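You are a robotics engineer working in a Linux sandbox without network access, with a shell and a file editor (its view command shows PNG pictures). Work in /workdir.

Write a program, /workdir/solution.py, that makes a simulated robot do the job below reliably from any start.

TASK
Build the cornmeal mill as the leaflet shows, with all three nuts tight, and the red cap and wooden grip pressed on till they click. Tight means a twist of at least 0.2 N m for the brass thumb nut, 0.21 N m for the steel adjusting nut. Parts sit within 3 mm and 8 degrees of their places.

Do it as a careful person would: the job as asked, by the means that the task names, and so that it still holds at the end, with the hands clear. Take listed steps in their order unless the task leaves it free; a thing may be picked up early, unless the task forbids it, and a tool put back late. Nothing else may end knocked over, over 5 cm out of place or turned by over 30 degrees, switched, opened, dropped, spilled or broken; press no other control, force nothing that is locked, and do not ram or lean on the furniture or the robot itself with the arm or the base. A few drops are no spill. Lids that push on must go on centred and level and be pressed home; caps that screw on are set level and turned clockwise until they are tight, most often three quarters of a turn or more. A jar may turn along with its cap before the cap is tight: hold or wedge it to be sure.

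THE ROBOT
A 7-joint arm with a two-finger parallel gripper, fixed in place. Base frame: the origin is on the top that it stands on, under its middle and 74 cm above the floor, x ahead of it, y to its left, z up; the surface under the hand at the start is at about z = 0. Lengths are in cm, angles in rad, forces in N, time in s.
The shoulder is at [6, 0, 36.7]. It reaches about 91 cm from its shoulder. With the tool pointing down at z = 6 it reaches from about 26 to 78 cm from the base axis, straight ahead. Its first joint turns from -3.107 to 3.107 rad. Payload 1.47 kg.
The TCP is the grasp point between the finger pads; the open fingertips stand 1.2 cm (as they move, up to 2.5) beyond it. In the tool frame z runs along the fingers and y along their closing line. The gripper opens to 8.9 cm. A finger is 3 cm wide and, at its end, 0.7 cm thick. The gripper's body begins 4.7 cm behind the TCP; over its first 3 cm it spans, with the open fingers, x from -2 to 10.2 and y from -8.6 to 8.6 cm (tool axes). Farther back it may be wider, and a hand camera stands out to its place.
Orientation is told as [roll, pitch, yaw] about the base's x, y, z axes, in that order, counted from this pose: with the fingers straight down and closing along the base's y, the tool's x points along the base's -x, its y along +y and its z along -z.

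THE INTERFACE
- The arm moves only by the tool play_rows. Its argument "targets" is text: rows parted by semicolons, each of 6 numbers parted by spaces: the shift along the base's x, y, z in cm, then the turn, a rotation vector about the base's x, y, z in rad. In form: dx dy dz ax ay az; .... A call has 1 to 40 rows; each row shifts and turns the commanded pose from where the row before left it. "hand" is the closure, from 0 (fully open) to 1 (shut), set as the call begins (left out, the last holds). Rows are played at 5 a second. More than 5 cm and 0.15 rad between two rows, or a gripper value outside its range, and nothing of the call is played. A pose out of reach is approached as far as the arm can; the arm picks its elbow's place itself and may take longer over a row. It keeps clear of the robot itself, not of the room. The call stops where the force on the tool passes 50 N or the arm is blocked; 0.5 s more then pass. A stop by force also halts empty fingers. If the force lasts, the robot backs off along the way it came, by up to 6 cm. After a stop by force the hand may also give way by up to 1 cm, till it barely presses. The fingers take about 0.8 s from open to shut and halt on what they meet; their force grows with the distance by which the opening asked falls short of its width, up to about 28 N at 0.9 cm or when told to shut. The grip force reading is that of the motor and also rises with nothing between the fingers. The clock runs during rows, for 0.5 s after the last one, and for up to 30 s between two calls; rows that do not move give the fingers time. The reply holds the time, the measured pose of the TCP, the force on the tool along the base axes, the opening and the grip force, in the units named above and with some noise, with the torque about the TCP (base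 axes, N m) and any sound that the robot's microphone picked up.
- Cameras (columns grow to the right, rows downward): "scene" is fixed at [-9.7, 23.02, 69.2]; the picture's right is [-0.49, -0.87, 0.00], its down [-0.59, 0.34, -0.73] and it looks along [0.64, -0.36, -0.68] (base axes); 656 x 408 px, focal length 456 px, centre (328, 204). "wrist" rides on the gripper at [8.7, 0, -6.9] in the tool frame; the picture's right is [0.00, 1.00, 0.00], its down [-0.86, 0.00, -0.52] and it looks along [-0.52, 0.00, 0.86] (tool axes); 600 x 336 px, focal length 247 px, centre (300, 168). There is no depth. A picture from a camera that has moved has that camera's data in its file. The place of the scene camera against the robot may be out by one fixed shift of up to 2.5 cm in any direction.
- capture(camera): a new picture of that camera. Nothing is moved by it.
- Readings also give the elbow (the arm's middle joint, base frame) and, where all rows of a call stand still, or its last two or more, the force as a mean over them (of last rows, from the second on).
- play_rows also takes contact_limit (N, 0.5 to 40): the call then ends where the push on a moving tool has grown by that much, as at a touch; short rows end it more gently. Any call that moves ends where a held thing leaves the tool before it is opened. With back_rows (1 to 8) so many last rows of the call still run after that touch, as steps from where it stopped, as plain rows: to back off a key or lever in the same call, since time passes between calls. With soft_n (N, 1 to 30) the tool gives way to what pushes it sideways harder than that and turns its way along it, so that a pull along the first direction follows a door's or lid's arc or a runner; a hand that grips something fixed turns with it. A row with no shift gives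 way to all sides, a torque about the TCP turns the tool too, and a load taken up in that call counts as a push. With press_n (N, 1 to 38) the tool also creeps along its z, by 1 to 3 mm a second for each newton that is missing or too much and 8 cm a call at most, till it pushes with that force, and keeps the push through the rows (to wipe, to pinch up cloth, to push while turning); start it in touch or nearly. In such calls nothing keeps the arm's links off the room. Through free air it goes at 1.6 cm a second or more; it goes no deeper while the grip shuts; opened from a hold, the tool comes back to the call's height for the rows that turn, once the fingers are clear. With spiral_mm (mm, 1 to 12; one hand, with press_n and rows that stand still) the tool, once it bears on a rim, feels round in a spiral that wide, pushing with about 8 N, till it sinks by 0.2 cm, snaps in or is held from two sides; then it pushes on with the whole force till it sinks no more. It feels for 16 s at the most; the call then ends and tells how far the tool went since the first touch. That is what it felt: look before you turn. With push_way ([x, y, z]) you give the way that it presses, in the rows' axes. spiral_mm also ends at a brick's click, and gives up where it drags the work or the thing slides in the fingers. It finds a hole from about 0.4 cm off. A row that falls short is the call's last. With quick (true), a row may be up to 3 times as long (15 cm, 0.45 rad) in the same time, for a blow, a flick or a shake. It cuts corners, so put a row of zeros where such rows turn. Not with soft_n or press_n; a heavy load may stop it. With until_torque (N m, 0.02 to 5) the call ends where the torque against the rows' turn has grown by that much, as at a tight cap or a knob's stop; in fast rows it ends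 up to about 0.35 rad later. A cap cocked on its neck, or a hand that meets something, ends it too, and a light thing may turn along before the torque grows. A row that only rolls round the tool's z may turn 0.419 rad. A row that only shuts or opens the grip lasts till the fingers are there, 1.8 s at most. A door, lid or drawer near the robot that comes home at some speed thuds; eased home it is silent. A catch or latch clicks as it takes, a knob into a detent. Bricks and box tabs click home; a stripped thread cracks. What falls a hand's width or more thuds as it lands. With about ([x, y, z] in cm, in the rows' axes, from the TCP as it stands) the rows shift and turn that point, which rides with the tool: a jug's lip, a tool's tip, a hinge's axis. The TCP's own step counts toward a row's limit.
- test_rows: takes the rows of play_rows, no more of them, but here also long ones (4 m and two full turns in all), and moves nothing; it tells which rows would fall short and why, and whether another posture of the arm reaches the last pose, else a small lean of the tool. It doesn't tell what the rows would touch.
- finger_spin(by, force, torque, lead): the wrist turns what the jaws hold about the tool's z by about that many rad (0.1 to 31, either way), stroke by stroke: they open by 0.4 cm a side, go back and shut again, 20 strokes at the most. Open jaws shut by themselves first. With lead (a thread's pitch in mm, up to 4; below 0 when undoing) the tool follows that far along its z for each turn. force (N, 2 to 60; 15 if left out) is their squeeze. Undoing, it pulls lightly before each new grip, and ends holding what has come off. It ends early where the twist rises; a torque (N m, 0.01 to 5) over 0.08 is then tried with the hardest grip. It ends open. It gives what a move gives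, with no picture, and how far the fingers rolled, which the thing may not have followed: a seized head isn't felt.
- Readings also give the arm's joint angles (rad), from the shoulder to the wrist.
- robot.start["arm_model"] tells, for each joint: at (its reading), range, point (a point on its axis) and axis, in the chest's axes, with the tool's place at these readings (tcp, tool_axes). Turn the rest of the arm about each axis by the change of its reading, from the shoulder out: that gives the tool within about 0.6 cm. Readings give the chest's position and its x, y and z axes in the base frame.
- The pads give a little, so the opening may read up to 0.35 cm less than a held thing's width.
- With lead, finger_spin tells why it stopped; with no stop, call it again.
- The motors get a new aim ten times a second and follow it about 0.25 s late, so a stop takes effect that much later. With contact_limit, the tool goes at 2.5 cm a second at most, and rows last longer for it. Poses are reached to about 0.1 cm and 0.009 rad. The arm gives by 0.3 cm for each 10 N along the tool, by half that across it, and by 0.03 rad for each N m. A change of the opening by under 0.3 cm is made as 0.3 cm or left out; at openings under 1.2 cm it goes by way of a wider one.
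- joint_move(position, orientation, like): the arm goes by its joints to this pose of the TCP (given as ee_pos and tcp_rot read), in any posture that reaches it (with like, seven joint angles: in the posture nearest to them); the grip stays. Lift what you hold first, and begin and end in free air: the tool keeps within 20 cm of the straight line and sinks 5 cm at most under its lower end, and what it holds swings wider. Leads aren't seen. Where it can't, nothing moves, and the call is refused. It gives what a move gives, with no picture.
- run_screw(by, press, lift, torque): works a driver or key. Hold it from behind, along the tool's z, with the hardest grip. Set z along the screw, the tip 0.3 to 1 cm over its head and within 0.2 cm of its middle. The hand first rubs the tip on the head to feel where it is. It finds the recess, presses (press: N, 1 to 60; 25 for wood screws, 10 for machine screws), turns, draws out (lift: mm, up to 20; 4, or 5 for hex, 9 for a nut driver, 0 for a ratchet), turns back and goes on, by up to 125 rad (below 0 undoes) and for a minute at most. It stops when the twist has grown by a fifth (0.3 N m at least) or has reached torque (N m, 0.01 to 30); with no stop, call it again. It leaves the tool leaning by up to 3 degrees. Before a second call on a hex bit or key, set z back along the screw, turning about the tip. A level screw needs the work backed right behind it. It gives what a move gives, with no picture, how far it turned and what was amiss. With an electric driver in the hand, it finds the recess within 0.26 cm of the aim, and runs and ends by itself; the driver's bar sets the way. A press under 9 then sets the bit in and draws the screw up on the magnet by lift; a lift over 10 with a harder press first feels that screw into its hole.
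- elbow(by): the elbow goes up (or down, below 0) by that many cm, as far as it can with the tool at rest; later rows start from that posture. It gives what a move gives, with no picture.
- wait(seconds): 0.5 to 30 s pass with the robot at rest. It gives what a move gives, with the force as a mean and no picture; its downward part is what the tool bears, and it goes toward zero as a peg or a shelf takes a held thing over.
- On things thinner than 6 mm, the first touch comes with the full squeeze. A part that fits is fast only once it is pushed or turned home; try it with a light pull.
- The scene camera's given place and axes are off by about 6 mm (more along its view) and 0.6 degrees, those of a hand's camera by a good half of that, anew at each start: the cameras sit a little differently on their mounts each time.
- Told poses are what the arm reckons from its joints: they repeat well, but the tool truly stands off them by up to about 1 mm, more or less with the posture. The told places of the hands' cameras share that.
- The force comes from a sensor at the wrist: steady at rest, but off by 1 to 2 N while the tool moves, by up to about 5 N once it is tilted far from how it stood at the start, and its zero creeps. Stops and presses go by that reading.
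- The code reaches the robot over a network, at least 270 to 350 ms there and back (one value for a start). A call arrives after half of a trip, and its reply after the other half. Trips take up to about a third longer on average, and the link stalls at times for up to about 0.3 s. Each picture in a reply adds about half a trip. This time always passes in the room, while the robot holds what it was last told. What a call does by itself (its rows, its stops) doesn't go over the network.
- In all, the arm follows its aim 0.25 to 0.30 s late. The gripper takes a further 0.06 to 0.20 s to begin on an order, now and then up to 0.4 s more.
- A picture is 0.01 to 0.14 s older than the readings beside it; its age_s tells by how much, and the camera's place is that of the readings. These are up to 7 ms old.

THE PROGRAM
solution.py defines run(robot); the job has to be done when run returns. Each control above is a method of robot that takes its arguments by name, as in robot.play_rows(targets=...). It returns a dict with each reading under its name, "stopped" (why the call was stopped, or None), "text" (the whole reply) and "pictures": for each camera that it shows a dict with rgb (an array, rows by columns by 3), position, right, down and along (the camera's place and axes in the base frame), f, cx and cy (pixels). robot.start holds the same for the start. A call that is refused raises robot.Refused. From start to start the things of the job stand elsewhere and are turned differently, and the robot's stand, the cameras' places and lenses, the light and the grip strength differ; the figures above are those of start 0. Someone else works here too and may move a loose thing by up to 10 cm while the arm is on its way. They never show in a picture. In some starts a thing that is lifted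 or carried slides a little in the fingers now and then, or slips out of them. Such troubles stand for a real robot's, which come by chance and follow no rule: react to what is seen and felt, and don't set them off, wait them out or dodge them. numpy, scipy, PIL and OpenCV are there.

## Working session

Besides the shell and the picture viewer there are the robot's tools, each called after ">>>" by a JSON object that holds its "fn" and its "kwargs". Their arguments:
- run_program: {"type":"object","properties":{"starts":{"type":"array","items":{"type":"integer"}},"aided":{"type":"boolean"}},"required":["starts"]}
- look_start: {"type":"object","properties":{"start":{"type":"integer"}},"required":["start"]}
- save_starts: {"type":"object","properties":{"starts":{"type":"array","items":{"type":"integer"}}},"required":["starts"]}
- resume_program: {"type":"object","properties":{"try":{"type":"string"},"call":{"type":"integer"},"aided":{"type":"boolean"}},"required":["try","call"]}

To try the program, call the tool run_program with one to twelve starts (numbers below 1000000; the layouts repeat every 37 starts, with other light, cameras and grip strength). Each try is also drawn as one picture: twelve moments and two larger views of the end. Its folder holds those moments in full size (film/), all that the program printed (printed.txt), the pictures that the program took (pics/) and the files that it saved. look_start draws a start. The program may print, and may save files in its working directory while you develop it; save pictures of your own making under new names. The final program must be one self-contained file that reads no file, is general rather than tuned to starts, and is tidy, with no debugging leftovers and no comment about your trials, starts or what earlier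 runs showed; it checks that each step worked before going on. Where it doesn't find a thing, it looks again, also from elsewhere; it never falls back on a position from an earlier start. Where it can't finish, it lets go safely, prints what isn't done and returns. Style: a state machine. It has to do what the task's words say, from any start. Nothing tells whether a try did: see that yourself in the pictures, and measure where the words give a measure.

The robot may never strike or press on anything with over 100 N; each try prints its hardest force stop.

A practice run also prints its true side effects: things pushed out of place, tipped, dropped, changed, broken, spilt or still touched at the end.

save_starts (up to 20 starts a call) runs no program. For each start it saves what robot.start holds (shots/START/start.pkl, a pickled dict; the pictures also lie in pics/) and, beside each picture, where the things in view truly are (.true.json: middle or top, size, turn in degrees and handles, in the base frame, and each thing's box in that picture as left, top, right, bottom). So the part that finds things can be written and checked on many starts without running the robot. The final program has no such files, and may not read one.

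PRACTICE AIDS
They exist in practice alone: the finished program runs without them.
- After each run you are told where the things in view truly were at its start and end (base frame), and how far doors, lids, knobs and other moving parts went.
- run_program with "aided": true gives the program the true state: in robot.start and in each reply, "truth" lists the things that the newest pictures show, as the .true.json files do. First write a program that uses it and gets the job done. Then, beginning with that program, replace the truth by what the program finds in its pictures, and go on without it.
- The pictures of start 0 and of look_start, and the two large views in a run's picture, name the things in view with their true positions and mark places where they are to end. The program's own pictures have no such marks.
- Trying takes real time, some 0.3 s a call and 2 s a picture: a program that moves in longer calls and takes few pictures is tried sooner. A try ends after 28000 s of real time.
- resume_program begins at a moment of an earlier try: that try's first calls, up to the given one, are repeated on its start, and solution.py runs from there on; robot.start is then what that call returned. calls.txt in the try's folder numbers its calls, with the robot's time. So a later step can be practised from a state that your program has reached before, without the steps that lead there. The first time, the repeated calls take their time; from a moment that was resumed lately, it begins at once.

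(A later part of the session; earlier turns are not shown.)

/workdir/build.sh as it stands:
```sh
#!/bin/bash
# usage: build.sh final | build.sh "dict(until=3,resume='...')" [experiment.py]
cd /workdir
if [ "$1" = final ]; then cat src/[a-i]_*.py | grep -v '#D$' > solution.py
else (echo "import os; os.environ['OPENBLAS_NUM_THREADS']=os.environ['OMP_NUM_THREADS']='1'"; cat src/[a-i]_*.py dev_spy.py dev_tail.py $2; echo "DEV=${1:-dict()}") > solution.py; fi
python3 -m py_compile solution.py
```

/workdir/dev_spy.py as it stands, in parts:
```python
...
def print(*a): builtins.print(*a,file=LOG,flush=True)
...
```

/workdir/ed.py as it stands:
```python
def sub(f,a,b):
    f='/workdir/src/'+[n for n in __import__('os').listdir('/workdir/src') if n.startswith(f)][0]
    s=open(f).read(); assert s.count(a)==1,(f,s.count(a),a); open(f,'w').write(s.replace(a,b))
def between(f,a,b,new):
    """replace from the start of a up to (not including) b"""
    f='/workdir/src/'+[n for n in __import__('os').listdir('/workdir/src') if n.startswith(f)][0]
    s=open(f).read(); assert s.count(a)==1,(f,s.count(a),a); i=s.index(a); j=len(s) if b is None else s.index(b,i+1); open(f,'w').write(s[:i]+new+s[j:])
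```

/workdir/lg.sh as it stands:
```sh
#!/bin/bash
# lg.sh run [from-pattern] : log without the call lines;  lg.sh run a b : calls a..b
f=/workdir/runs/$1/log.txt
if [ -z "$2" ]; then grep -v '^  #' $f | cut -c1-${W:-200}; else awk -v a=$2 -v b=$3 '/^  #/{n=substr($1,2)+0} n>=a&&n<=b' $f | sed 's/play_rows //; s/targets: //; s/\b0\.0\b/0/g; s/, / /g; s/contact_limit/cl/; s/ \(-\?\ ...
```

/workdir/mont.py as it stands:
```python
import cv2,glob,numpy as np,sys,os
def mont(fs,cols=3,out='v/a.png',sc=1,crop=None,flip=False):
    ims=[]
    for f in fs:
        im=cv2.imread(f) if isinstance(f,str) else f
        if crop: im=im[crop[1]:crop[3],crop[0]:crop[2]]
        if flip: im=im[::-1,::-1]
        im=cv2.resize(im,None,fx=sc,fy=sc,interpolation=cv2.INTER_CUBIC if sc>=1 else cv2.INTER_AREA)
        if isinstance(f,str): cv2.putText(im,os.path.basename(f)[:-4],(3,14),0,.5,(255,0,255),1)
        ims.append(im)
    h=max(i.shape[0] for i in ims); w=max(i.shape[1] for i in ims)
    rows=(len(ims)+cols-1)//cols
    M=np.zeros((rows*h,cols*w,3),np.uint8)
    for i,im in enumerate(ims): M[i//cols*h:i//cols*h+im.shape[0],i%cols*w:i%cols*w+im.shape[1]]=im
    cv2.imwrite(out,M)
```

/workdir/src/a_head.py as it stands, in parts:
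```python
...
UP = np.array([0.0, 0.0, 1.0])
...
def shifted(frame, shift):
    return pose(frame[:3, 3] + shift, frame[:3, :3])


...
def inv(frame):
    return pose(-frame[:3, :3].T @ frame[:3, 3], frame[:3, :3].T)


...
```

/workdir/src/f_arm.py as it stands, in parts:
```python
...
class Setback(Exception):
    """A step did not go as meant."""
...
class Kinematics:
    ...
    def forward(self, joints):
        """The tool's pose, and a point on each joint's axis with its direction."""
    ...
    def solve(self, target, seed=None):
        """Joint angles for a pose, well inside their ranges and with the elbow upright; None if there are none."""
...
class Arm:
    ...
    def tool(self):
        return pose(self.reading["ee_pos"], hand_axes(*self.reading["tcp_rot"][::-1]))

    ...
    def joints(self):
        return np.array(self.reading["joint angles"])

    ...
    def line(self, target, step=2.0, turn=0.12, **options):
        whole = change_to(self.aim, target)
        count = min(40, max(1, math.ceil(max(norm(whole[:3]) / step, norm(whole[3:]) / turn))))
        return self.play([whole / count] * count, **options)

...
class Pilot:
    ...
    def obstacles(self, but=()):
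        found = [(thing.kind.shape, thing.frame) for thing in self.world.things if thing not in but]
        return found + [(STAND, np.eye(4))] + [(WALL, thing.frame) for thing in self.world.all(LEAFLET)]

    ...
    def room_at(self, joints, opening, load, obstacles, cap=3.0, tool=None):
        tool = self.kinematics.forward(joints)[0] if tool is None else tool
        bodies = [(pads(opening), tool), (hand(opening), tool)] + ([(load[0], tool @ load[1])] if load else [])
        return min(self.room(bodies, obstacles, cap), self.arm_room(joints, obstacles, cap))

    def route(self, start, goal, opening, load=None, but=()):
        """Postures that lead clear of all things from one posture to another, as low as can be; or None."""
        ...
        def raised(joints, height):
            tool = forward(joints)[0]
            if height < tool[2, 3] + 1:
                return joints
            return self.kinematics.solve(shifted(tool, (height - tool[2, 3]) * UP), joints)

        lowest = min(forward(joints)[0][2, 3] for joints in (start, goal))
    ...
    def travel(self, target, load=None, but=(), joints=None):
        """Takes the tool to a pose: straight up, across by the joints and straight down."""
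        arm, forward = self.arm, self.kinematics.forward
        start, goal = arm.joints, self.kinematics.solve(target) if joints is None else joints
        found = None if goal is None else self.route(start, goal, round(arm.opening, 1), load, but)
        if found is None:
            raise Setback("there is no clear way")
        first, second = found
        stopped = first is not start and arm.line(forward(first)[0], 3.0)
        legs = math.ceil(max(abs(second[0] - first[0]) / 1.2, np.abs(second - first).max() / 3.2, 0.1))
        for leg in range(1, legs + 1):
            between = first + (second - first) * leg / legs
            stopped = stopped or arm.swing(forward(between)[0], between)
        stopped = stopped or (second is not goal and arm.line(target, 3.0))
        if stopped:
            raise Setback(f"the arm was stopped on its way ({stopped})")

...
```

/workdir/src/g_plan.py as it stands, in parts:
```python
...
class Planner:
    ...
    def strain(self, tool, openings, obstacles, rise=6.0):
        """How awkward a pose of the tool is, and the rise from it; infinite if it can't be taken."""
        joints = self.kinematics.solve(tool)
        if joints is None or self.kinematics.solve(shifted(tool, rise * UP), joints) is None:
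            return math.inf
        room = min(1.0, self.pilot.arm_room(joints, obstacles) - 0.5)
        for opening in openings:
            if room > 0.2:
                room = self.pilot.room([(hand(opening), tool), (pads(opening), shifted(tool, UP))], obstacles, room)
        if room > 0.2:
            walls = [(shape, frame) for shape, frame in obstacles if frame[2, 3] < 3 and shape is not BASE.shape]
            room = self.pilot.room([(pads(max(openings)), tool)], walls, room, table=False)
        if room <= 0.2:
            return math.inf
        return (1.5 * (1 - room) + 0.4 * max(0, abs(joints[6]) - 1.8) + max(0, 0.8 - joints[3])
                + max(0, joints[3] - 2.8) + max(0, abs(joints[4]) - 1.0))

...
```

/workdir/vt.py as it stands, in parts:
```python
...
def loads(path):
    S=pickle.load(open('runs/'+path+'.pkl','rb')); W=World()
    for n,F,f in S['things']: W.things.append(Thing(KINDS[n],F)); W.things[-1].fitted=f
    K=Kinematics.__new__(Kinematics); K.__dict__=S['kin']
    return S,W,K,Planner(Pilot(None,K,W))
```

```bash
cd /workdir && W=250 ./lg.sh 022_start2 104 133 | cut -c1-250; W=420 ./lg.sh 022_start2 211 222; W=330 ./lg.sh 022_start2 240 262
```

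```text
  #104 t180.0 {(1 [-0.025 .023 .042 0 0 .001])} -> [47.32 24.26 11.59] [0.002 -.4 1.765] F [0.4 .3 -.5] M [-0.02 .06 .03] o 1.01 27.9    
== insert dowel
saved 104 cpu 3
  #105 t181.5 {(3 [0 0 -1.2]) cl: 5} -> [47.27 24.3 10.4] [0 -.4 1.765] F [0.6 .4 -.2] M [-0.07 .09 .04] o 1.01 28.1    || dowel[46.9 25.9 8.1] y-154 t1 z6.6
  #106 t184.3 {(10 [0 0 -.8]) cl: 3.5} -> [47.3 24.29 9.95] [0.002 -.4 1.765] F [0.6 .5 .4] M [-0.02 .07 .04] o 1.01 27.3  stopped in row 10: the force on the tool changed by as much as was asked; the commanded pose now lies on the row's line as far 
  #107 t185.9 {(4 [-0.137 -.038 -.285])} -> [47.29 24.28 9.95] [-0.001 -.401 1.765] F [0.5 .1 5.5] M [0.01 .09 .04] o 1.01 27.4    || dowel[47.0 25.9 7.6] y-154 t0 z6.1
  #108 t187.5 {(4 [-0.122 -.017 -.264])} -> [47.29 24.27 9.94] [-0.003 -.403 1.765] F [-0.1 -1.1 9.4] M [0.04 .13 .06] o 1.01 28.1    
  #109 t189.0 {(3 [-0.069 .018 -.178])} -> [47.28 24.27 9.71] [-0.009 -.405 1.766] F [1.7 -.1 9.1] M [0.06 .03 0] o 1.01 27.9    || dowel[46.9 25.9 7.4] y-154 t0 z5.9
  #110 t190.6 {(4 [-0.062 -.023 -.258])} -> [47.28 24.27 9.7] [-0.009 -.405 1.766] F [0.4 -.8 12.6] M [0.09 .08 .02] o 1.01 27.7    
lowered True 1.03 [ .032 -.038] [ .4 -.8 12.6]
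== release dowel
  #111 t193.1 {(4 [0 0 0]) hand: .7865168539325843} -> [47.28 24.26 9.7] [-0.009 -.407 1.766] F [0.3 .5 .1] M [-0.08 .03 .02] o 1.87 .1    
  #112 t194.9 {(5 [0.386 -.018 3.235 .006 -.005 -.001])} -> [47.26 24.3 12.25] [-0.009 -.407 1.766] F [0.4 .3 -.4] M [-0.02 .06 .02] o 1.87 .2    
== press dowel
saved 112 cpu 3
  #113 t197.5 {(5 [-0.039 .082 14.988 .001 .001 .002])} -> [47.21 24.34 27.24] [-0.009 -.405 1.766] F [-0.1 .3 -.3] M [-0.02 .01 0] o 1.87 .1    
  #114 t201.6 joint_move {like: [0.48 .07 .02 2.13 .14 .91 -1.35]} -> [47.21 24.72 27.21] [-0.002 .122 -1.379] F [0.1 .3 .1] M [-0.06 .01 0] o 1.87 0 [0.309 .073 .188 2.133 .131 .906 -1.346]   
  #115 t203.6 {(5 [0 .001 -14.123])} -> [47.19 24.77 13.09] [-0.002 .122 -1.379] F [0 .4 -.3] M [-0.06 -.01 0] o 1.87 .1    
  #116 t205.7 {(4 [0 0 0]) hand: 1.0} -> [47.19 24.73 13.1] [-0.002 .122 -1.379] F [-0.1 .4 -.4] M [-0.06 -.02 0] o 0 22.7    
  #117 t207.3 {(4 [0 0 -1.6]) cl: 4} -> [47.2 24.73 11.49] [-0.002 .122 -1.379] F [0.2 0 -.1] M [-0.01 .02 0] o 0 22.6    
  #118 t209.4 {(31 [0 0 -1.832]) cl: 4} -> [47.21 24.74 11.23] [-0.002 .122 -1.379] F [0.3 .1 .8] M [-0.03 .04 .01] o 0 22.0  stopped in row 7: the force on the tool changed by as much as was asked; the commanded pose now lies on the row's line as fa
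  #119 t211.2 {(5 [-0.158 -.053 -.321])} -> [47.2 24.74 11.21] [0.003 .124 -1.379] F [0.3 -.8 5.8] M [0.01 .06 .01] o 0 21.8    
  #120 t213.2 {(5 [-0.128 -.025 -.293])} -> [47.17 24.74 11.2] [0.007 .125 -1.379] F [0.3 -1.3 10.9] M [0.02 .09 .02] o 0 21.8    
  #121 t214.8 {(4 [-0.129 -.04 -.289])} -> [47.15 24.73 11.2] [0.008 .127 -1.379] F [0.7 -1.4 13.9] M [0.04 .08 0] o 0 22.4    || dowel[46.9 25.9 7.3] y-154 t1 z5.8
  #122 t216.2 {(3 [-0.09 -.03 -.173])} -> [47.11 24.73 11.09] [0.012 .129 -1.379] F [0.8 -.7 14.9] M [0.12 .05 0] o 0 22.3    
  #123 t217.7 {(3 [-0.028 -.033 -.172])} -> [47.1 24.75 10.99] [0.012 .129 -1.379] F [-0.2 -1.0 17.3] M [0.1 .06 0] o 0 21.9    || dowel[46.9 25.9 7.1] y-154 t1 z5.6
  #124 t219.1 {(3 [-0.024 -.019 -.214])} -> [47.17 24.72 10.97] [0.014 .133 -1.379] F [-0.4 -1.1 20.2] M [0.16 .11 .01] o 0 22.5    
  #125 t220.6 {(3 [-0.066 -.029 -.177])} -> [47.18 24.67 10.85] [0.016 .133 -1.379] F [-0.5 -1.8 21.2] M [0.17 .11 .01] o 0 21.9    || dowel[46.9 25.9 7.0] y-154 t2 z5.5
  #126 t222.0 {(3 [-0.025 .013 -.172])} -> [47.14 24.66 10.74] [0.016 .131 -1.379] F [-0.8 -1.8 22.1] M [0.13 .1 0] o 0 21.9    || dowel[46.9 25.9 6.9] y-154 t3 z5.4
  #127 t223.2 {(2 [-0.011 -.011 -.154])} -> [47.15 24.66 10.74] [0.016 .133 -1.379] F [-1.6 -3.5 26.4] M [0.13 .15 .03] o 0 21.8    
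  #128 t224.7 {(3 [-0.083 .008 -.216])} -> [47.17 24.65 10.68] [0.019 .132 -1.379] F [-0.7 -3.3 27.1] M [0.17 .08 .01] o 0 21.8    || dowel[47.0 25.9 6.9] y-154 t3 z5.3
  #129 t225.9 {(2 [-0.05 -.011 -.111])} -> [47.14 24.63 10.57] [0.019 .132 -1.379] F [-0.7 -3.3 27.8] M [0.14 .07 .01] o 0 22.3    || dowel[47.0 25.9 6.8] y-154 t4 z5.2
  #130 t227.1 {(2 [-0.017 -.008 -.147])} -> [47.13 24.62 10.41] [0.021 .132 -1.379] F [-0.4 -3.5 27.9] M [0.18 .14 .03] o 0 21.9    || dowel[47.0 25.9 6.6] y-154 t4 z5.1
  #131 t228.6 {(3 [-0.015 .006 -.168])} -> [47.14 24.64 10.24] [0.021 .132 -1.379] F [-0.9 -3.4 28.0] M [0.14 .08 .02] o 0 22.2    || dowel[47.0 25.9 6.4] y-154 t4 z4.9
  #132 t230.0 {(3 [0.016 -.007 -.164])} -> [47.14 24.63 10.13] [0.021 .132 -1.379] F [-1.0 -3.4 28.6] M [0.11 .12 .01] o 0 22.4    || dowel[47.0 25.9 6.3] y-154 t4 z4.8
  #133 t231.2 {(2 [-0.012 -.007 -.143])} -> [47.15 24.64 10.13] [0.019 .132 -1.379] F [-2.4 -4.2 31.8] M [0.12 .17 .01] o 0 22.2    
  #211 t365.2 {(5 [-0.845 4.387 .016 0 0 -.001])} -> [46.67 27.32 24.81] [0.004 .602 -1.379] F [0.8 .2 -3.5] M [0 .1 .07] o 5.72 27.4    || burr[46.6 27.9 22.8] y101 t0 z21.9
== insert lower burr
saved 211 cpu 8
  #212 t366.6 {(3 [0 0 -1.2]) cl: 5} -> [46.69 27.25 23.61] [0.004 .602 -1.379] F [0.7 .5 -3.4] M [-0.05 .08 .06] o 5.72 27.9    || burr[46.6 27.8 21.6] y101 t0 z20.7
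  #213 t369.1 {(11 [0 0 -.8]) cl: 3.5} -> [46.71 27.19 23.26] [0.002 .6 -1.379] F [0.7 -1.2 -3.3] M [-0.05 .09 .08] o 5.72 27.7  stopped in row 8: the force on the tool changed by as much as was asked; the commanded pose now lies on the row's line as far along as the tool got  || burr[46.6 27.8 21.3] y101 t0 z20.4
lowered True 14.19 [-0.018 -.086] [ .7 -1.2 -3.3]
  #214 t383.1 {(2 [0 0 0]) press_n: 6 spiral_mm: 3 push_way: [0 0 -1]} -> [46.73 27.03 15.31] [0.009 .632 -1.375] F [0.6 .4 -3.6] M [-0.02 .07 .06] o 5.72 27.5   the tool went since the first touch: [-0.03 -.18 -4.77] || burr[46.6 27.7 13.4] y101 t2 z12.3
spiral [ .    -.153  6.257]
  #215 t385.9 {(10 [-0.007 .09 -4.369 -.032 -.003 0]) cl: 5} -> [46.72 27.13 10.87] [0.01 .604 -1.372] F [0.8 .3 -3.2] M [-0.04 .09 .07] o 5.72 27.2    || burr[46.6 27.7 8.9] y101 t0 z8.0
  #216 t388.5 {(11 [0 0 -.8]) cl: 3.5} -> [46.8 27.06 10.53] [0.01 .604 -1.374] F [1.5 0 -3.2] M [-0.05 .11 .08] o 5.72 27.4  stopped in row 9: the force on the tool changed by as much as was asked; the commanded pose now lies on the row's line as far along as the tool got  || burr[46.7 27.7 8.6] y101 t0 z7.6
lowered True 1.46 [ .088 -.048] [ 1.5  .  -3.2]
  #217 t392.1 {(2 [0 0 0]) press_n: 6 spiral_mm: 3 push_way: [0 0 -1]} -> [46.82 27.1 9.09] [-0.001 .602 -1.379] F [0.9 .3 -2.4] M [-0.03 .07 .07] o 5.72 27.8  stopped in row 2: it sank and bears again or is held from two sides; the commanded pose is now the measured one the tool went since the first touch: [0.03 .02 -1.44] || burr[46.7 27.7 7.1] y101 t0 z6.2
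spiral [ .083 -.019  .02 ]
== release lower burr
  #218 t393.9 {(4 [0 0 0]) hand: .2471910112359551} -> [46.81 27.1 9.08] [-0.001 .602 -1.379] F [0.9 .4 -.2] M [-0.02 .11 .08] o 6.7 0    
  #219 t395.5 {(4 [0.012 -.001 2.5])} -> [46.88 27.12 11.54] [-0.001 .602 -1.379] F [0.6 .5 -.3] M [-0.03 .07 .05] o 6.7 .1    
== check lower burr
  #220 t396.9 {(3 [0 0 6.0])} -> [46.75 27.04 17.53] [-0.001 .602 -1.379] F [0.6 .4 -.4] M [0 .07 .05] o 6.7 0    
  #221 t398.2 wait {seconds: .5} -> [46.83 27.07 17.53] [-0.001 .602 -1.379] F [0.8 .4 -.4] M [-0.01 .1 .07] o 6.7 0    
  #222 capture
check .86 .66 [-0.011 -.045 -.182] -.008742841122445943
== choose bearing
saved 222 cpu 8
== approach bearing
  #240 t430.8 {(3 [1.921 1.703 .038 0 0 -0])} -> [46.2 27.34 25.04] [0.005 .597 -2.428] F [0.3 .9 0] M [-0.11 .04 -.04] o 2.2 28.1    || bearing[46.7 27.7 22.5] y-19 t0 z22.0
== insert bearing
saved 240 cpu 11
  #241 t432.3 {(3 [0 0 -1.2]) cl: 5} -> [46.24 27.44 23.85] [0.005 .595 -2.426] F [0.3 .9 .1] M [-0.12 .05 -.05] o 2.2 27.7    || bearing[46.7 27.8 21.3] y-19 t0 z20.8
  #242 t435.3 {(11 [0 0 -.8]) cl: 3.5} -> [46.23 27.42 23.09] [0.005 .595 -2.426] F [0.2 .9 .2] M [-0.13 .05 -.05] o 2.2 28.2    || bearing[46.7 27.8 20.5] y-19 t0 z20.1
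  #243 t441.3 {(26 [0 0 -11.7]) cl: 5} -> [46.25 27.37 11.39] [0.005 .595 -2.426] F [0.1 .8 0] M [-0.13 .07 -.04] o 2.2 28.3    || bearing[46.7 27.7 8.8] y-19 t1 z8.3
  #244 t443.5 {(8 [0 0 -.6]) cl: 3.5} -> [46.24 27.37 11.04] [0.005 .595 -2.426] F [0 .9 1.0] M [-0.16 .06 -.06] o 2.2 28.0  stopped in row 7: the force on the tool changed by as much as was asked; the commanded pose now lies on the row's line as far along as the tool got  || bearing[46.7 27.7 8.5] y-19 t1 z8.0
lowered True -.02 [0.012 .021] [0.  .9 1. ]
== release bearing
  #245 t445.5 {(4 [0 0 0]) hand: .6067415730337079} -> [46.24 27.38 11.04] [0.005 .595 -2.426] F [0.2 1.1 .7] M [-0.17 .06 -.06] o 3.49 0    || bearing[46.7 27.7 8.5] y-19 t0 z8.0
  #246 t447.1 {(4 [0.018 .023 2.5 -0 .001 -.003])} -> [46.26 27.38 13.51] [0.005 .595 -2.426] F [0.3 .9 .4] M [-0.12 .05 -.05] o 3.49 0    
== check bearing
  #247 t448.5 {(3 [0 0 6.0])} -> [46.2 27.36 19.54] [0.005 .595 -2.428] F [0.4 1.1 .5] M [-0.14 .06 -.05] o 3.49 .2    
  #248 t449.9 wait {seconds: .5} -> [46.21 27.37 19.51] [0.005 .595 -2.426] F [0.3 1.2 .3] M [-0.15 .05 -.07] o 3.49 .2    
  #249 capture
check .84 .84 [ .039 -.071  .108] -.09706387798545002
== choose upper burr
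saved 249 cpu 11
== approach upper burr
  #250 t453.3 {(4 [0 0 0]) hand: .5842696629213483} -> [46.21 27.37 19.51] [0.005 .595 -2.426] F [0.3 1.1 .3] M [-0.14 .06 -.06] o 3.82 0    
  #251 t455.1 {(3 [-0.001 -.017 7.068 .001 -.001 -.003])} -> [46.19 27.32 26.56] [0.005 .595 -2.428] F [0.4 1.1 .5] M [-0.14 .06 -.05] o 3.82 0    
  #252 t456.4 joint_move {like: [1.05 -.23 -.06 2.69 .07 .18 -.12]} -> [30.54 37.02 26.56] [0 .503 -2.104] F [0.3 1.0 -.3] M [-0.1 .02 -.01] o 3.82 0 [1.026 -.23 -.037 2.697 .084 .175 -.127]   
  #253 t458.5 {(4 [-0 .001 -12.0])} -> [30.64 37.04 14.63] [0 .504 -2.103] F [-0.3 .9 0] M [-0.09 -.04 -.04] o 3.82 0    
  #254 t459.8 wait {seconds: .5} -> [30.58 36.99 14.59] [0 .503 -2.104] F [0.5 1.1 .2] M [-0.14 .06 -.02] o 3.82 0    
  #255 capture
confirm upper burr .72 [-0.036 -.055 -.   ] .02050715519514945
== grasp upper burr
  #256 t462.6 {(4 [-0.015 -.067 -3.5 0 0 .021]) cl: 6} -> [30.59 36.97 11.13] [0 .505 -2.091] F [0.2 1.1 .4] M [-0.16 .03 -.03] o 3.82 .1    
  #257 t465.3 {(9 [0 0 -2.5]) cl: 5} -> [30.64 36.95 8.59] [0 .501 -2.082] F [0.3 .9 .1] M [-0.11 .05 -.01] o 3.82 0    
  #258 t467.3 {(4 [0 0 0]) hand: 1.0} -> [30.63 36.96 8.61] [0.002 .501 -2.082] F [0.4 1.2 0] M [-0.05 .04 -.01] o 2.27 27.4    
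  #259 t468.6 wait {seconds: .5} -> [30.63 36.96 8.61] [0.002 .501 -2.082] F [0.3 1.0 .1] M [-0.1 .09 .01] o 2.27 27.7    
  #260 capture
measure [-0.001 -.007 -.003 -.015] (0.6182453433455032 .8450704225352113)
held [0.037 .013 .007] [ .001 -.001  .003]
  #261 t471.0 {(5 [0 0 2.5])} -> [30.63 36.91 11.08] [0 .499 -2.082] F [0.6 .9 -3.7] M [-0.14 .1 .01] o 2.27 28.2    || burr[31.2 37.9 7.2] y0 t0 z2.9
== aim upper burr
aim: there is no clear way
Traceback (most recent call last):
  File "solution.py" line 1521 in sight
    self.carry(spot)
    ~~~~~~~~~~^^^^^^
  File "solution.py" line 1489 in carry
    self.pilot.travel(frame @ inv(self.held) self.load (self.thing,))
    ~~~~~~~~~~~~~~~~~^^^^^^^^^^^^^^^^^^^^^^^^^^^^^^^^^^^^^^^^^^^^^^^^^^
  File "solution.py" line 1027 in travel
    raise Setback("there is no clear way")
<run_path>.Setback: there is no clear way

saved 261 cpu 13
cpu 13
```

```bash
cd /workdir && cat vt.py | head -60; cat > d1.py <<'EOF'
exec(open('vt.py').read())
S,W,K,P=loads('022_start2/st_261')
pl=P.pilot; th=W.things[S['thing']]; held=S['held']; g,poses=S['plan'][0],S['plan'][1]
over=shifted(poses[0],UP); tool=over@inv(held); print(tool)
goal=K.solve(tool); start=S['joints']; print(start,goal)
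load=(th.kind.shape,held); obs=pl.obstacles((th,))
print([pl.room_at(j,2.3,load,obs) for j in (start,goal)])
for h in np.arange(11,50,3.):
    T=K.forward(start)[0]; a=K.solve(shifted(T,(h-T[2,3])*UP),start); T=K.forward(goal)[0]; b=K.solve(shifted(T,(h-T[2,3])*UP),goal)
    print(h,a,b, None if a is None else pl.room_at(a,2.3,load,obs))
EOF
python3 d1.py
```

```text
import pickle,glob,time,sys
exec(''.join(open(f).read() for f in sorted(glob.glob('src/[a-g]_*.py'))))
from mont import mont
np.set_printoptions(suppress=True,precision=3,linewidth=150)
def load(s):
    sh,T=pickle.load(open(f'runs/009_start{s}/shots.pkl','rb'))
    return [(t,View(p,o,np.eye(4))) for t,p,o in sh],T
def tframe(t):
    a=np.radians(t['yaw']); F=upright(t['centre'][0],t['centre'][1],t['foot_top_z'][0],a)
    off={'cornmeal mill base':(0,1.75),'meal scoop box':(0,1.15),'green crank':(-3.4,0)}.get(t['name'],(0,0))
    return F@upright(*off)
def draw(view,items,sc=1,box=None):
    im=view.image[:,:,::-1].clip(0,255).astype(np.uint8)
    x0,y0,x1,y1=box or (0,0,600,336)
    im=cv2.resize(im[y0:y1,x0:x1],None,fx=sc,fy=sc,interpolation=cv2.INTER_CUBIC)
    for shape,F in items:
        s=Sighting(view,shape,lambda u:inv(view.camera)@F,bare=not shape.solids); uv,_=s.select(0)
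        for p in (uv-[x0,y0])*sc-.5: cv2.circle(im,tuple((p*16).astype(int)),13,(255,0,255),-1,cv2.LINE_AA,4)
    return im
def gridpts(g,z=0):
    x,y=np.meshgrid(np.arange(0,95,g),np.arange(-60,62,g)); P=np.c_[x.ravel(),y.ravel(),np.full(x.size,z)]
    return P[np.hypot(P[:,0]-6,P[:,1])<92]
NAMES={'cornmeal mill base':BASE,'meal scoop box':BOX,'steel dowel':DOWEL,'lower grinding burr':LOWER,'bronze bearing':BEARING,'upper grinding burr':UPPER,'green burr housing':HOUSING,'cream hopper':HOPPER,'green crank':CRANK,'black spacer':SPACER,'brass thumb nut':THUMB_NUT,'steel adjusting nut':STEEL_NUT,'red spindle cap':CAP,'wooden crank grip':GRIP,'mill leaflet':LEAFLET,'speckled enamel tray':GREY_TRAY,'pale yellow enamel tray':YELLOW_TRAY}
def err(kind,F,T):
    c=[tframe(t) for t in T if NAMES.get(t['name']) is kind]
    if kind is LEAFLET: c=[f@upright(0,-9.65) for f in c]
    if kind is RACK:
        d=[tframe(t)[:3,3] for t in T if 'dowel' in t['name']]; c=[upright(*(d[0]+d[1])/2,math.atan2(*(d[1]-d[0])[1::-1]))]
    if not c: return 99,0
    G=min(c,key=lambda G:norm(G[:2,3]-F[:2,3]))
    return round(norm(G[:2,3]-F[:2,3]),2), round(math.degrees(wrap(yaw_of(F)-yaw_of(G),kind.period))) if kind.period else 0
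KINDS={k.name:k for k in list(NAMES.values())+[RACK]}
def loadw(d):
    D=pickle.load(open(f'runs/{d}/survey.pkl','rb')); W=World(); W.things=[Thing(KINDS[n],F) for n,F in D['world']]
    return W,D
def loadv(D): return [View(p,o,D['cor']) for p,o in D['pics']]
def loads(path):
    S=pickle.load(open('runs/'+path+'.pkl','rb')); W=World()
    for n,F,f in S['things']: W.things.append(Thing(KINDS[n],F)); W.things[-1].fitted=f
    K=Kinematics.__new__(Kinematics); K.__dict__=S['kin']
    return S,W,K,Planner(Pilot(None,K,W))
[[ 0.66   0.658  0.362 45.762]
 [ 0.578 -0.753  0.315 26.911]
 [ 0.48   0.002 -0.877 30.169]
 [ 0.     0.     0.     1.   ]]
[ 1.529  0.368 -0.401  2.37   2.281  0.105 -2.135] [ 0.609 -0.192 -0.016  2.529  0.182  0.313 -0.285]
[2.026992560961588, 1.5999068979869513]
11.0 [ 1.64   0.386 -0.505  2.386  2.229  0.139 -2.053] [ 0.395  0.41   0.14   2.572 -0.13  -0.331 -0.075] 2.0269456671245827
14.0 [ 1.528  0.267 -0.374  2.414  2.072  0.039 -1.933] [ 0.325  0.301  0.203  2.593 -0.171 -0.24  -0.038] 3.0
17.0 [ 1.256  0.143 -0.067  2.496  1.687 -0.054 -1.569] [ 0.144  0.202  0.389  2.604 -0.161 -0.143 -0.046] 3.0
20.0 [ 1.164 -0.005 -0.04   2.677  0.795 -0.043 -0.739] [ 0.535  0.09   0.164  2.558  0.725 -0.007 -0.751] 3.0
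23.0 [ 1.085 -0.123 -0.067  2.718  0.263  0.049 -0.302] [ 0.68  -0.01  -0.036  2.58   0.435  0.08  -0.5  ] 3.0
26.0 None [ 0.655 -0.095 -0.044  2.57   0.267  0.174 -0.359] None
29.0 None [ 0.62  -0.168 -0.024  2.543  0.195  0.274 -0.297] None
32.0 None [ 0.606 -0.228 -0.018  2.504  0.157  0.372 -0.263] None
35.0 None [ 0.596 -0.276 -0.013  2.456  0.133  0.469 -0.24 ] None
38.0 None [ 0.59  -0.314 -0.011  2.399  0.115  0.562 -0.222] None
41.0 None [ 0.589 -0.341 -0.014  2.334  0.103  0.654 -0.209] None
44.0 None [ 0.587 -0.357 -0.014  2.262  0.093  0.742 -0.199] None
47.0 None [ 0.585 -0.364 -0.013  2.183  0.087  0.829 -0.19 ] None
```

```bash
cd /workdir && cat > e1.py <<'EOF'
exec(open('/workdir/ed.py').read())
sub('f','''            return self.kinematics.solve(shifted(tool, (height - tool[2, 3]) * UP), joints)
''','''            target = shifted(tool, (height - tool[2, 3]) * UP)
            near = self.kinematics.solve(target, joints)
            return self.kinematics.solve(target) if near is None else near
''')
between('f','        start, goal = arm.joints, self.kinematics.solve(target)','        legs = math.ceil','''        goal, stopped = self.kinematics.solve(target) if joints is None else joints, None
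        for _ in range(3):
            start = arm.joints
            found = None if goal is None or stopped else self.route(start, goal, round(arm.opening, 1), load, but)
            if found is None:
                raise Setback("there is no clear way")
            first, second = found
            stopped = first is not start and arm.line(forward(first)[0], 3.0)
            if np.abs(arm.joints - first).max() < 0.3:
                break
''')
sub('g','''+ max(0, joints[3] - 2.8) + max(0, abs(joints[4]) - 1.0))''','''+ max(0, joints[3] - 2.8) + max(0, abs(joints[4]) - 1.0) + max(0, 0.3 - joints[5]))''')
EOF
python3 e1.py && ./build.sh "dict(until=9,strokes=4,resume='/workdir/runs/022_start2/st_249.pkl',save=('insert','screw','press'))"
```

```text
(no output)
```

>>> {"fn": "resume_program", "kwargs": {"try": "022_start2", "call": 249, "aided": true}}

```text
start 2: the program ran to its end; ended at 596 s after 70 calls; force stops 0; side effects: none; picture: runs/023_start2/film.png
truly, at the start (base frame, cm): cornmeal mill base middle [48.4, 28.0, 10.3], turned 101.0 degrees; meal scoop box middle [30.8, 21.6, 1.8], turned 0.0 degrees; steel dowel middle [16.0, 40.5, 2.2], turned 0.0 degrees; steel dowel middle [21.0, 40.5, 2.2], turned 0.0 degrees; lower grinding burr middle [16.5, 32.5, 1.3], turned 0.0 degrees; bronze bearing middle [24.0, 32.5, 0.9], turned 0.0 degrees; upper grinding burr middle [31.2, 38.0, 4.7], turned 0.0 degrees; green burr housing middle [74.5, 39.0, 3.3], turned 0.0 degrees; cream hopper middle [82.2, 28.5, 2.5], turned 0.0 degrees; green crank middle [73.2, 2.2, 1.8], turned 152.0 degrees; black spacer middle [16.0, 18.0, 0.9], turned 0.0 degrees; brass thumb nut middle [16.0, 25.0, 1.3], turned 0.0 degrees; brass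 thumb nut middle [23.0, 25.0, 1.3], turned 0.0 degrees; steel adjusting nut middle [23.0, 18.0, 1.1], turned 0.0 degrees; red spindle cap middle [68.0, 21.5, 1.3], turned 0.0 degrees; wooden crank grip middle [69.0, 29.0, 2.8], turned 0.0 degrees
truly, at the end (base frame, cm): cornmeal mill base middle [48.4, 28.0, 10.3], turned 101.0 degrees; meal scoop box middle [50.1, 28.3, 2.6], turned 101.0 degrees; upper grinding burr middle [46.6, 27.7, 12.4], turned 101.0 degrees; green burr housing middle [46.6, 27.7, 9.1], turned 101.0 degrees; cream hopper middle [82.2, 28.5, 2.5], turned 0.0 degrees; green crank middle [73.2, 2.2, 1.8], turned 152.0 degrees; black spacer middle [16.0, 18.0, 0.9], turned 0.0 degrees; brass thumb nut middle [23.5, 29.2, 1.3], turned 0.0 degrees; brass thumb nut middle [23.0, 25.0, 1.3], turned 0.0 degrees; steel adjusting nut middle [23.0, 18.0, 1.1], turned 0.0 degrees; red spindle cap middle [68.0, 21.5, 1.3], turned 0.0 degrees; wooden crank grip middle [69.0, 29.0, 2.8], turned 0.0 degrees; speckled enamel tray middle [24.0, 29.0, 0.8], turned 0.0 degrees; mill leaflet middle [50.0, 54.7, 13.3], turned 0.0 degrees
```

```bash
cd /workdir; ./lg.sh 023_start2 | tail -60
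```

```text
== choose upper burr
saved 250 cpu 1
== approach upper burr
confirm upper burr 0.73 [-0.053  0.004 -0.   ] -0.059501858319681133
== grasp upper burr
measure [-0.006  0.013 -0.009  0.023] (0.515475145755025, 0.8098591549295775)
held [-0.041  0.036  0.058] [ 0.003 -0.001  0.004]
== aim upper burr
track [ 0.105  0.    -0.178 -0.009  0.121 -0.007] (0.6590448269987577, 0.8131487889273357) (0.12914232924911526, 0.8111888111888111)
base 0.73 [0.017 0.016 0.025] [ 0.001  0.    -0.   ]
== insert upper burr
saved 269 cpu 3
lowered True 10.93 [-0.036 -0.023] [ 0.6  0.3 -3.1]
spiral [-0.042 -0.075  2.979]
lowered True -0.17 [-0.002  0.039] [ 1.1  1.  -3.7]
== release upper burr
== check upper burr
check 0.76 0.94 [ 0.014  0.013 -0.656] -0.0034546523591527656
== choose housing
saved 280 cpu 3
== approach housing
confirm housing 0.82 [-0.031  0.006  0.   ] 0.0010739418661405153
== grasp housing
measure [ 0.014 -0.002  0.08  -0.002] (0.7615832669560663, 0.8291139240506329)
held [-0.066  0.017 -0.023] [ 0.004  0.002 -0.003]
== aim housing
track [ 0.093  0.004 -0.127 -0.002  0.001  0.001] (0.7472699217144098, 0.8227848101265823) (0.7357390598421295, 0.8291139240506329)
base 0.83 [-0.009  0.032  0.016] [ 0.    -0.    -0.001]
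== insert housing
saved 297 cpu 5
lowered True 0.01 [-0.041 -0.012] [ 0.8  0.3 -2.8]
== release housing
== check housing
check 0.8 0.97 [0.049 0.001 0.118] -0.0012616693524618583
== choose thumb nut
saved 310 cpu 5
== approach thumb nut
confirm thumb nut 0.75 [-0.016  0.099  0.   ] -4.556355293061642e-13
== grasp thumb nut
grasp: the thumb nut is not in the fingers
Traceback (most recent call last):
  File "solution.py", line 1422, in run
    state = getattr(self, state)()
  File "solution.py", line 1486, in grasp
    self.expect_held()
    ~~~~~~~~~~~~~~~~^^
  File "solution.py", line 1445, in expect_held
    raise Setback(f"the {self.thing.kind.name} is not in the fingers")
<run_path>.Setback: the thumb nut is not in the fingers

saved 319 cpu 6
cpu 6
```

```bash
cd /workdir && W=400 ./lg.sh 023_start2 256 319 | grep -v '^==\|^saved'; ls runs/023_start2/pics | tail -12
```

```text
  #256 capture
confirm upper burr .73 [-0.053  .004 -.   ] -.059501858319681133
  #257 t466.1 {(4 [-0.031 .072 -3.5 0 0 -.06]) cl: 6} -> [30.06 38.47 11.13] [0.002 .5 2.812] F [-0.1 .5 .9] M [-0.05 .03 -.04] o 3.82 0    || spacer[16.0 18.0 .9] y0 t0 z0.4; nut[16.0 25.0 1.3] y0 t0 z0.4; nut[23.0 25.0 1.3] y0 t0 z0.4; nut[23.0 18.0 1.1] y0 t0 z0.4
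  #258 t468.8 {(9 [0 0 -2.5]) cl: 5} -> [30.06 38.47 8.5] [0.003 .5 2.813] F [-0.3 .5 .7] M [-0.03 -.01 -.02] o 3.82 0    
  #259 t470.8 {(4 [0 0 0]) hand: 1.0} -> [30.06 38.49 8.52] [0.003 .5 2.813] F [0.1 1.0 .6] M [-0.04 .01 -.03] o 2.23 27.6    
  #260 t472.1 wait {seconds: .5} -> [30.06 38.49 8.52] [0.003 .5 2.813] F [-0.1 .9 .6] M [-0.05 -.02 -.01] o 2.23 27.8    
  #261 capture
measure [-0.006  .013 -.009  .023] (0.515475145755025 .8098591549295775)
held [-0.041  .036  .058] [ .003 -.001  .004]
  #262 t474.4 {(5 [0 0 2.5])} -> [29.98 38.41 11.09] [0.003 .499 2.813] F [-0.4 .6 -2.9] M [-0.04 .02 -.04] o 2.23 28.3    || burr[31.2 38.0 7.3] y0 t0 z2.9
  #263 t477.1 {(8 [-0.044 -.103 23.947 -.004 .002 .002])} -> [29.85 38.33 35.02] [0.003 .499 2.813] F [0.1 .5 -2.5] M [-0.01 .1 -.04] o 2.23 27.9    || burr[31.0 37.9 31.2] y0 t0 z26.9
  #264 t479.9 joint_move {like: [0.77 -.14 0 2.2 .01 1.05 .15]} -> [36.73 30.68 32.57] [-0.018 .028 -2.523] F [-0.1 .3 -3.4] M [-0.04 -.06 0] o 2.2 27.8 [0.789 -.136 -.01 2.201 .014 1.045 .155]   || burr[36.4 30.5 28.5] y52 t19 z23.2
  #265 t482.8 joint_move {like: [0.36 -.19 -.04 2.27 .57 .94 -1.5]} -> [46.29 22.07 35.06] [0.005 .499 -1.634] F [0.3 .5 -3.7] M [-0.13 .05 .01] o 2.2 28.1 [0.389 -.185 -.068 2.267 .564 .935 -1.499]   || burr[46.4 23.6 31.2] y101 t8 z26.4
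  #266 t484.0 {(2 [0 0 -4.969])} -> [46.28 22.11 30.05] [0.005 .499 -1.634] F [0.5 .5 -3.5] M [-0.12 .07 .02] o 2.2 27.5    || burr[46.4 23.6 26.2] y101 t8 z21.4
  #267 t485.3 wait {seconds: .5} -> [46.27 22.09 30.07] [0.005 .499 -1.634] F [0.6 .3 -3.7] M [-0.09 .08 .03] o 2.2 27.7    || burr[46.4 23.6 26.3] y101 t8 z21.5
  #268 capture
track [ .105  .    -.178 -.009  .121 -.007] (0.6590448269987577 .8131487889273357) (0.12914232924911526 .8111888111888111)
base .73 [0.017 .016 .025] [ .001  .    -.   ]
  #269 t487.7 {(5 [0.317 4.362 .024 0 0 -0])} -> [46.55 26.49 30.06] [0.005 .497 -1.634] F [0.5 .4 -3.7] M [-0.08 .06 .02] o 2.2 28.0    || burr[46.7 28.0 26.2] y101 t8 z21.4; hopper[82.2 28.5 2.5] y0 t0 z0.4
  #270 t489.1 {(3 [0 0 -1.2]) cl: 5} -> [46.52 26.46 28.87] [0.005 .497 -1.636] F [0.4 .5 -3.5] M [-0.13 .06 .02] o 2.2 28.2    || burr[46.7 28.0 25.0] y101 t8 z20.2
  #271 t491.9 {(10 [0 0 -.8]) cl: 3.5} -> [46.53 26.5 28.09] [0.005 .498 -1.634] F [0.5 .2 -3.6] M [-0.14 .07 .03] o 2.2 28.0    || burr[46.7 28.0 24.3] y101 t8 z19.5
  #272 t493.3 {(25 [0 0 -10.82]) cl: 5} -> [46.55 26.47 27.93] [0.005 .498 -1.634] F [0.6 .3 -3.1] M [-0.07 .06 .03] o 2.2 28.0  stopped in row 3: the force on the tool changed by as much as was asked; the commanded pose now lies on the row's line as far along as the tool got  || dowel[46.3 29.5 6.3] y26 t1 z4.8; burr[46.7 27.9 24.1] y101 t6 z19.4
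lowered True 10.93 [-0.036 -.023] [ .6  .3 -3.1]
  #273 t503.6 {(2 [0 0 0]) press_n: 6 spiral_mm: 3 push_way: [0 0 -1]} -> [46.6 26.39 19.97] [-0.003 .501 -1.637] F [0.7 1.7 -4.0] M [-0.15 .11 .06] o 2.2 27.8   the tool went since the first touch: [0.04 -.11 -7.96] || burr[46.7 27.7 16.1] y101 t1 z11.8
spiral [-0.042 -.075  2.979]
  #274 t505.6 {(6 [-0.059 .003 -2.678 -0 -.007 0]) cl: 5} -> [46.54 26.4 17.2] [0.01 .504 -1.632] F [0.7 .7 -3.9] M [-0.1 .08 .03] o 2.2 28.2    || burr[46.6 27.7 13.4] y101 t1 z9.0
  #275 t507.9 {(8 [0 0 -.6]) cl: 3.5} -> [46.51 26.41 16.82] [0.009 .504 -1.632] F [1.1 1.0 -3.7] M [-0.12 .09 .03] o 2.2 27.9  stopped in row 7: the force on the tool changed by as much as was asked; the commanded pose now lies on the row's line as far along as the tool got  || burr[46.6 27.7 13.0] y101 t0 z8.6
lowered True -.17 [-0.002  .039] [ 1.1  1.  -3.7]
  #276 t510.0 {(4 [0 0 0]) hand: .5842696629213483} -> [46.51 26.41 16.82] [0.009 .504 -1.632] F [0.6 .7 -.2] M [-0.08 .07 .03] o 3.67 0    || burr[46.6 27.7 12.4] y101 t0 z8.1
  #277 t511.6 {(4 [-0.039 .01 2.5 .003 -.003 -.001])} -> [46.47 26.36 19.31] [0.009 .504 -1.632] F [0.9 .5 -.4] M [-0.03 .11 .06] o 3.67 0    
  #278 t513.1 {(3 [0 0 6.0])} -> [46.43 26.36 25.33] [0.014 .504 -1.63] F [0.8 .6 -.4] M [-0.03 .1 .05] o 3.67 0    
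  #279 t514.4 wait {seconds: .5} -> [46.44 26.36 25.33] [0.012 .506 -1.63] F [0.7 .6 -.5] M [-0.03 .09 .04] o 3.67 0    
  #280 capture
check .76 .94 [ .014  .013 -.656] -.0034546523591527656
  #281 t518.3 {(4 [0 0 0]) hand: .2584269662921349} -> [46.44 26.36 25.33] [0.012 .506 -1.63] F [0.7 .6 -.5] M [-0.04 .08 .04] o 6.59 .1    
  #282 t522.4 joint_move {like: [0.71 .92 -.22 1.18 -.3 .57 .84]} -> [73.94 38.96 22.42] [0 .597 3.138] F [-0.1 .9 .5] M [-0.1 .01 -.08] o 6.59 .1 [0.724 .929 -.237 1.18 -.279 .569 .829]   
  #283 t524.0 {(4 [0.002 0 -9.001])} -> [73.96 39.04 13.46] [-0.002 .599 3.14] F [-0.1 .6 1.1] M [-0.06 .04 -.05] o 6.59 0    
  #284 t525.3 wait {seconds: .5} -> [73.96 39.0 13.4] [0 .597 3.14] F [-0.2 .6 .8] M [-0.07 .03 -.05] o 6.59 0    
  #285 capture
confirm housing .82 [-0.031  .006  .   ] .0010739418661405153
  #286 t528.1 {(4 [-0.031 .006 -3.5 0 0 .001]) cl: 6} -> [73.95 39.0 9.89] [0 .597 3.14] F [0 .7 1.0] M [-0.09 .07 -.06] o 6.59 0    
  #287 t530.7 {(9 [0 0 -2.5]) cl: 5} -> [73.88 39.02 7.39] [-0.002 .597 3.138] F [0 .9 .9] M [-0.11 .06 -.08] o 6.59 0    
  #288 t532.7 {(4 [0 0 0]) hand: 1.0} -> [73.86 39.0 7.36] [0 .597 3.14] F [-0.2 .9 .8] M [-0.08 -.01 -.08] o 5.18 27.8    
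  #289 t534.0 wait {seconds: .5} -> [73.87 38.99 7.36] [0 .597 3.14] F [-0.2 .7 1.2] M [-0.04 .08 -.07] o 5.18 27.4    
  #290 capture
measure [ .014 -.002  .08  -.002] (0.7615832669560663 .8291139240506329)
held [-0.066  .017 -.023] [ .004  .002 -.003]
  #291 t536.4 {(5 [0 0 2.5])} -> [73.86 38.98 9.83] [0 .597 3.14] F [-0.1 1.1 -1.4] M [-0.12 .04 -.1] o 5.18 27.7    || housing[74.5 39.0 5.8] y0 t0 z2.9
  #292 t539.1 {(7 [-0.054 -0 20.9 0 .004 -.005])} -> [73.77 38.99 30.74] [0.002 .597 3.14] F [-0.4 .5 -1.2] M [-0.05 .01 -.04] o 5.18 28.0    || housing[74.4 39.0 26.7] y0 t0 z23.8
  #293 t543.4 joint_move {like: [0.22 .01 .03 2.18 .71 1.04 -1.91]} -> [47.69 22.13 30.79] [0.004 .601 -1.38] F [0.9 .3 -2.5] M [-0.01 .11 .08] o 5.18 27.6 [0.202 .009 .04 2.176 .709 1.045 -1.911]   || housing[47.6 22.8 26.7] y101 t0 z23.8
  #294 t544.5 {(1 [-0 0 -1.866])} -> [47.71 22.07 28.91] [0.003 .599 -1.381] F [0.4 0 -2.4] M [0.01 .05 .04] o 5.18 27.8    || housing[47.6 22.7 24.9] y101 t0 z21.9
  #295 t545.8 wait {seconds: .5} -> [47.68 22.07 28.9] [0.002 .599 -1.381] F [0.3 .1 -2.5] M [0.03 .04 .02] o 5.18 27.4    || housing[47.5 22.7 24.9] y101 t0 z21.9
  #296 capture
track [ .093  .004 -.127 -.002  .001  .001] (0.7472699217144098 .8227848101265823) (0.7357390598421295 .8291139240506329)
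base .83 [-0.009  .032  .016] [ .    -.    -.001]
  #297 t548.3 {(6 [-0.944 4.944 .016 0 0 -.001])} -> [46.73 27.03 28.91] [0.003 .599 -1.381] F [0.4 .3 -2.3] M [-0.01 .04 .04] o 5.18 26.9    || housing[46.6 27.7 24.9] y101 t0 z21.9
  #298 t549.8 {(3 [0 0 -1.2]) cl: 5} -> [46.71 27.08 27.71] [0.002 .599 -1.381] F [0.7 .4 -2.3] M [-0.04 .09 .06] o 5.18 27.5    || housing[46.6 27.7 23.7] y101 t0 z20.7
  #299 t552.8 {(11 [0 0 -.8]) cl: 3.5} -> [46.74 27.02 26.87] [0.002 .599 -1.381] F [0.9 .6 -2.3] M [-0.05 .11 .08] o 5.18 28.0    || housing[46.6 27.7 22.8] y101 t0 z19.9
  #300 t557.9 {(21 [0 0 -9.25]) cl: 5} -> [46.75 27.07 17.66] [0.002 .599 -1.381] F [1.0 .1 -2.2] M [-0.01 .13 .08] o 5.18 27.7    || housing[46.6 27.7 13.6] y101 t0 z10.7
  #301 t560.9 {(11 [0 0 -.8]) cl: 3.5} -> [46.72 26.99 16.93] [0.002 .599 -1.381] F [0.6 .4 -2.1] M [-0.05 .08 .05] o 5.18 27.2    || housing[46.6 27.7 12.9] y101 t0 z9.9
  #302 t562.4 {(3 [0 0 -1.2]) cl: 5} -> [46.73 27.01 15.7] [0.002 .6 -1.381] F [0.7 .4 -2.3] M [-0.04 .08 .06] o 5.18 27.8    || housing[46.6 27.7 11.7] y101 t0 z8.7
  #303 t565.4 {(11 [0 0 -.8]) cl: 3.5} -> [46.72 27.09 15.0] [0.002 .599 -1.38] F [0.8 .4 -2.5] M [-0.02 .11 .07] o 5.18 27.5    || housing[46.6 27.7 11.0] y101 t0 z8.0
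  #304 t567.0 {(4 [0 0 -1.42]) cl: 5} -> [46.76 27.01 13.58] [0.002 .6 -1.38] F [0.7 .5 -2.4] M [-0.05 .1 .07] o 5.18 28.4    || housing[46.6 27.7 9.5] y101 t0 z6.6
  #305 t569.5 {(8 [0 0 -.6]) cl: 3.5} -> [46.72 27.04 13.18] [0.002 .599 -1.38] F [0.8 .3 -2.8] M [0.02 .1 .06] o 5.18 27.9  stopped in row 8: the force on the tool changed by as much as was asked; the commanded pose now lies on the row's line as far along as the tool got  || housing[46.6 27.7 9.1] y101 t0 z6.2
lowered True .01 [-0.041 -.012] [ .8  .3 -2.8]
  #306 t571.5 {(4 [0 0 0]) hand: .2584269662921349} -> [46.73 27.05 13.19] [0.002 .599 -1.38] F [0.7 .1 -.5] M [0.03 .1 .06] o 6.55 .1    
  #307 t573.1 {(4 [-0.033 -.022 2.5 .001 .001 .003])} -> [46.63 26.98 15.61] [0.002 .599 -1.38] F [0.3 .3 -.3] M [-0.01 .05 .03] o 6.55 .1    
  #308 t574.6 {(3 [0 0 6.0])} -> [46.66 26.96 21.66] [0.003 .598 -1.382] F [0.5 .3 -.7] M [0.03 .07 .04] o 6.55 0    
  #309 t575.9 wait {seconds: .5} -> [46.66 27.0 21.64] [0.002 .599 -1.381] F [0.6 .3 -.6] M [0.02 .08 .04] o 6.55 0    
  #310 capture
check .8 .97 [0.049 .001 .118] -.0012616693524618583
  #311 t578.9 {(4 [0 0 0]) hand: .5730337078651686} -> [46.66 27.0 21.64] [0.002 .599 -1.381] F [0.6 .2 -.5] M [0.02 .07 .05] o 3.74 .1    
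  #312 t580.3 {(2 [-0.083 -.123 5.646 0 .002 -.003])} -> [46.6 26.81 27.24] [0.004 .599 -1.382] F [0.4 .1 -.5] M [0.03 .06 .03] o 3.74 0    
  #313 t584.7 joint_move {like: [1.19 -.67 0 2.78 0 1.03 1.19]} -> [16.01 24.92 27.3] [-0.002 0 3.138] F [0.3 0 0] M [0.01 .02 0] o 3.74 0 [1.147 -.674 .04 2.782 .03 1.03 1.168]   
  #314 t586.8 {(6 [0.002 .006 -17.984])} -> [15.95 24.98 9.33] [0.002 -.002 3.14] F [0.1 -.2 -.1] M [0.03 .01 -.01] o 3.74 0    
  #315 t588.1 wait {seconds: .5} -> [15.96 24.94 9.33] [-0.002 0 3.14] F [-0.1 -.5 0] M [0.08 -.02 -.01] o 3.74 .1    
  #316 capture
confirm thumb nut .75 [-0.016  .099  .   ] -4.556355293061642e-13
  #317 t590.8 {(4 [-0.016 .099 -3.64]) cl: 6} -> [15.98 25.02 5.67] [-0.002 0 3.14] F [0 .1 .1] M [-0.01 -.01 0] o 3.74 .1    || nut[23.5 29.2 1.3] y0 t0 z0.4
  #318 t593.3 {(8 [0 0 -2.36]) cl: 5} -> [15.98 25.04 4.21] [-0.002 0 3.14] F [-0.2 .3 0] M [-0.03 -.04 .01] o 3.74 .1    
  #319 t595.5 {(4 [0 0 0]) hand: 1.0} -> [15.98 25.04 4.21] [-0.002 0 3.14] F [-0.2 .3 .1] M [-0.03 -.03 0] o 0 23.0    
grasp: the thumb nut is not in the fingers
Traceback (most recent call last):
  File "solution.py" line 1422 in run
    state = getattr(self state)()
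  File "solution.py" line 1486 in grasp
    self.expect_held()
    ~~~~~~~~~~~~~~~~^^
  File "solution.py" line 1445 in expect_held
    raise Setback(f"the {self.thing.kind.name} is not in the fingers")
<run_path>.Setback: the thumb nut is not in the fingers

cpu 6
327_wrist.json
327_wrist.png
333_wrist.json
333_wrist.png
338_wrist.json
338_wrist.png
345_wrist.json
345_wrist.png
360_wrist.json
360_wrist.png
366_wrist.json
366_wrist.png
```

```bash
cd /workdir && ls runs/023_start2; tail -5 runs/023_start2/calls.txt | cut -c1-900; grep -n "joints allow" -r runs/00[2-8]*/printed.txt | head -3 | cut -c1-600; grep -n "test_rows" *.py | head
```

```text
calls.txt
film
film.png
log.txt
pics
printed.txt
solution.py
st_250.pkl
st_269.pkl
st_280.pkl
st_297.pkl
st_310.pkl
st_319.pkl
survey.pkl
315 588.1 s wait
316 588.4 s capture
317 590.8 s play_rows
318 593.3 s play_rows
319 595.5 s play_rows
runs/003_start0/printed.txt:11:joints allow a turn about the tool's z of: [6.283, 0.0]
```

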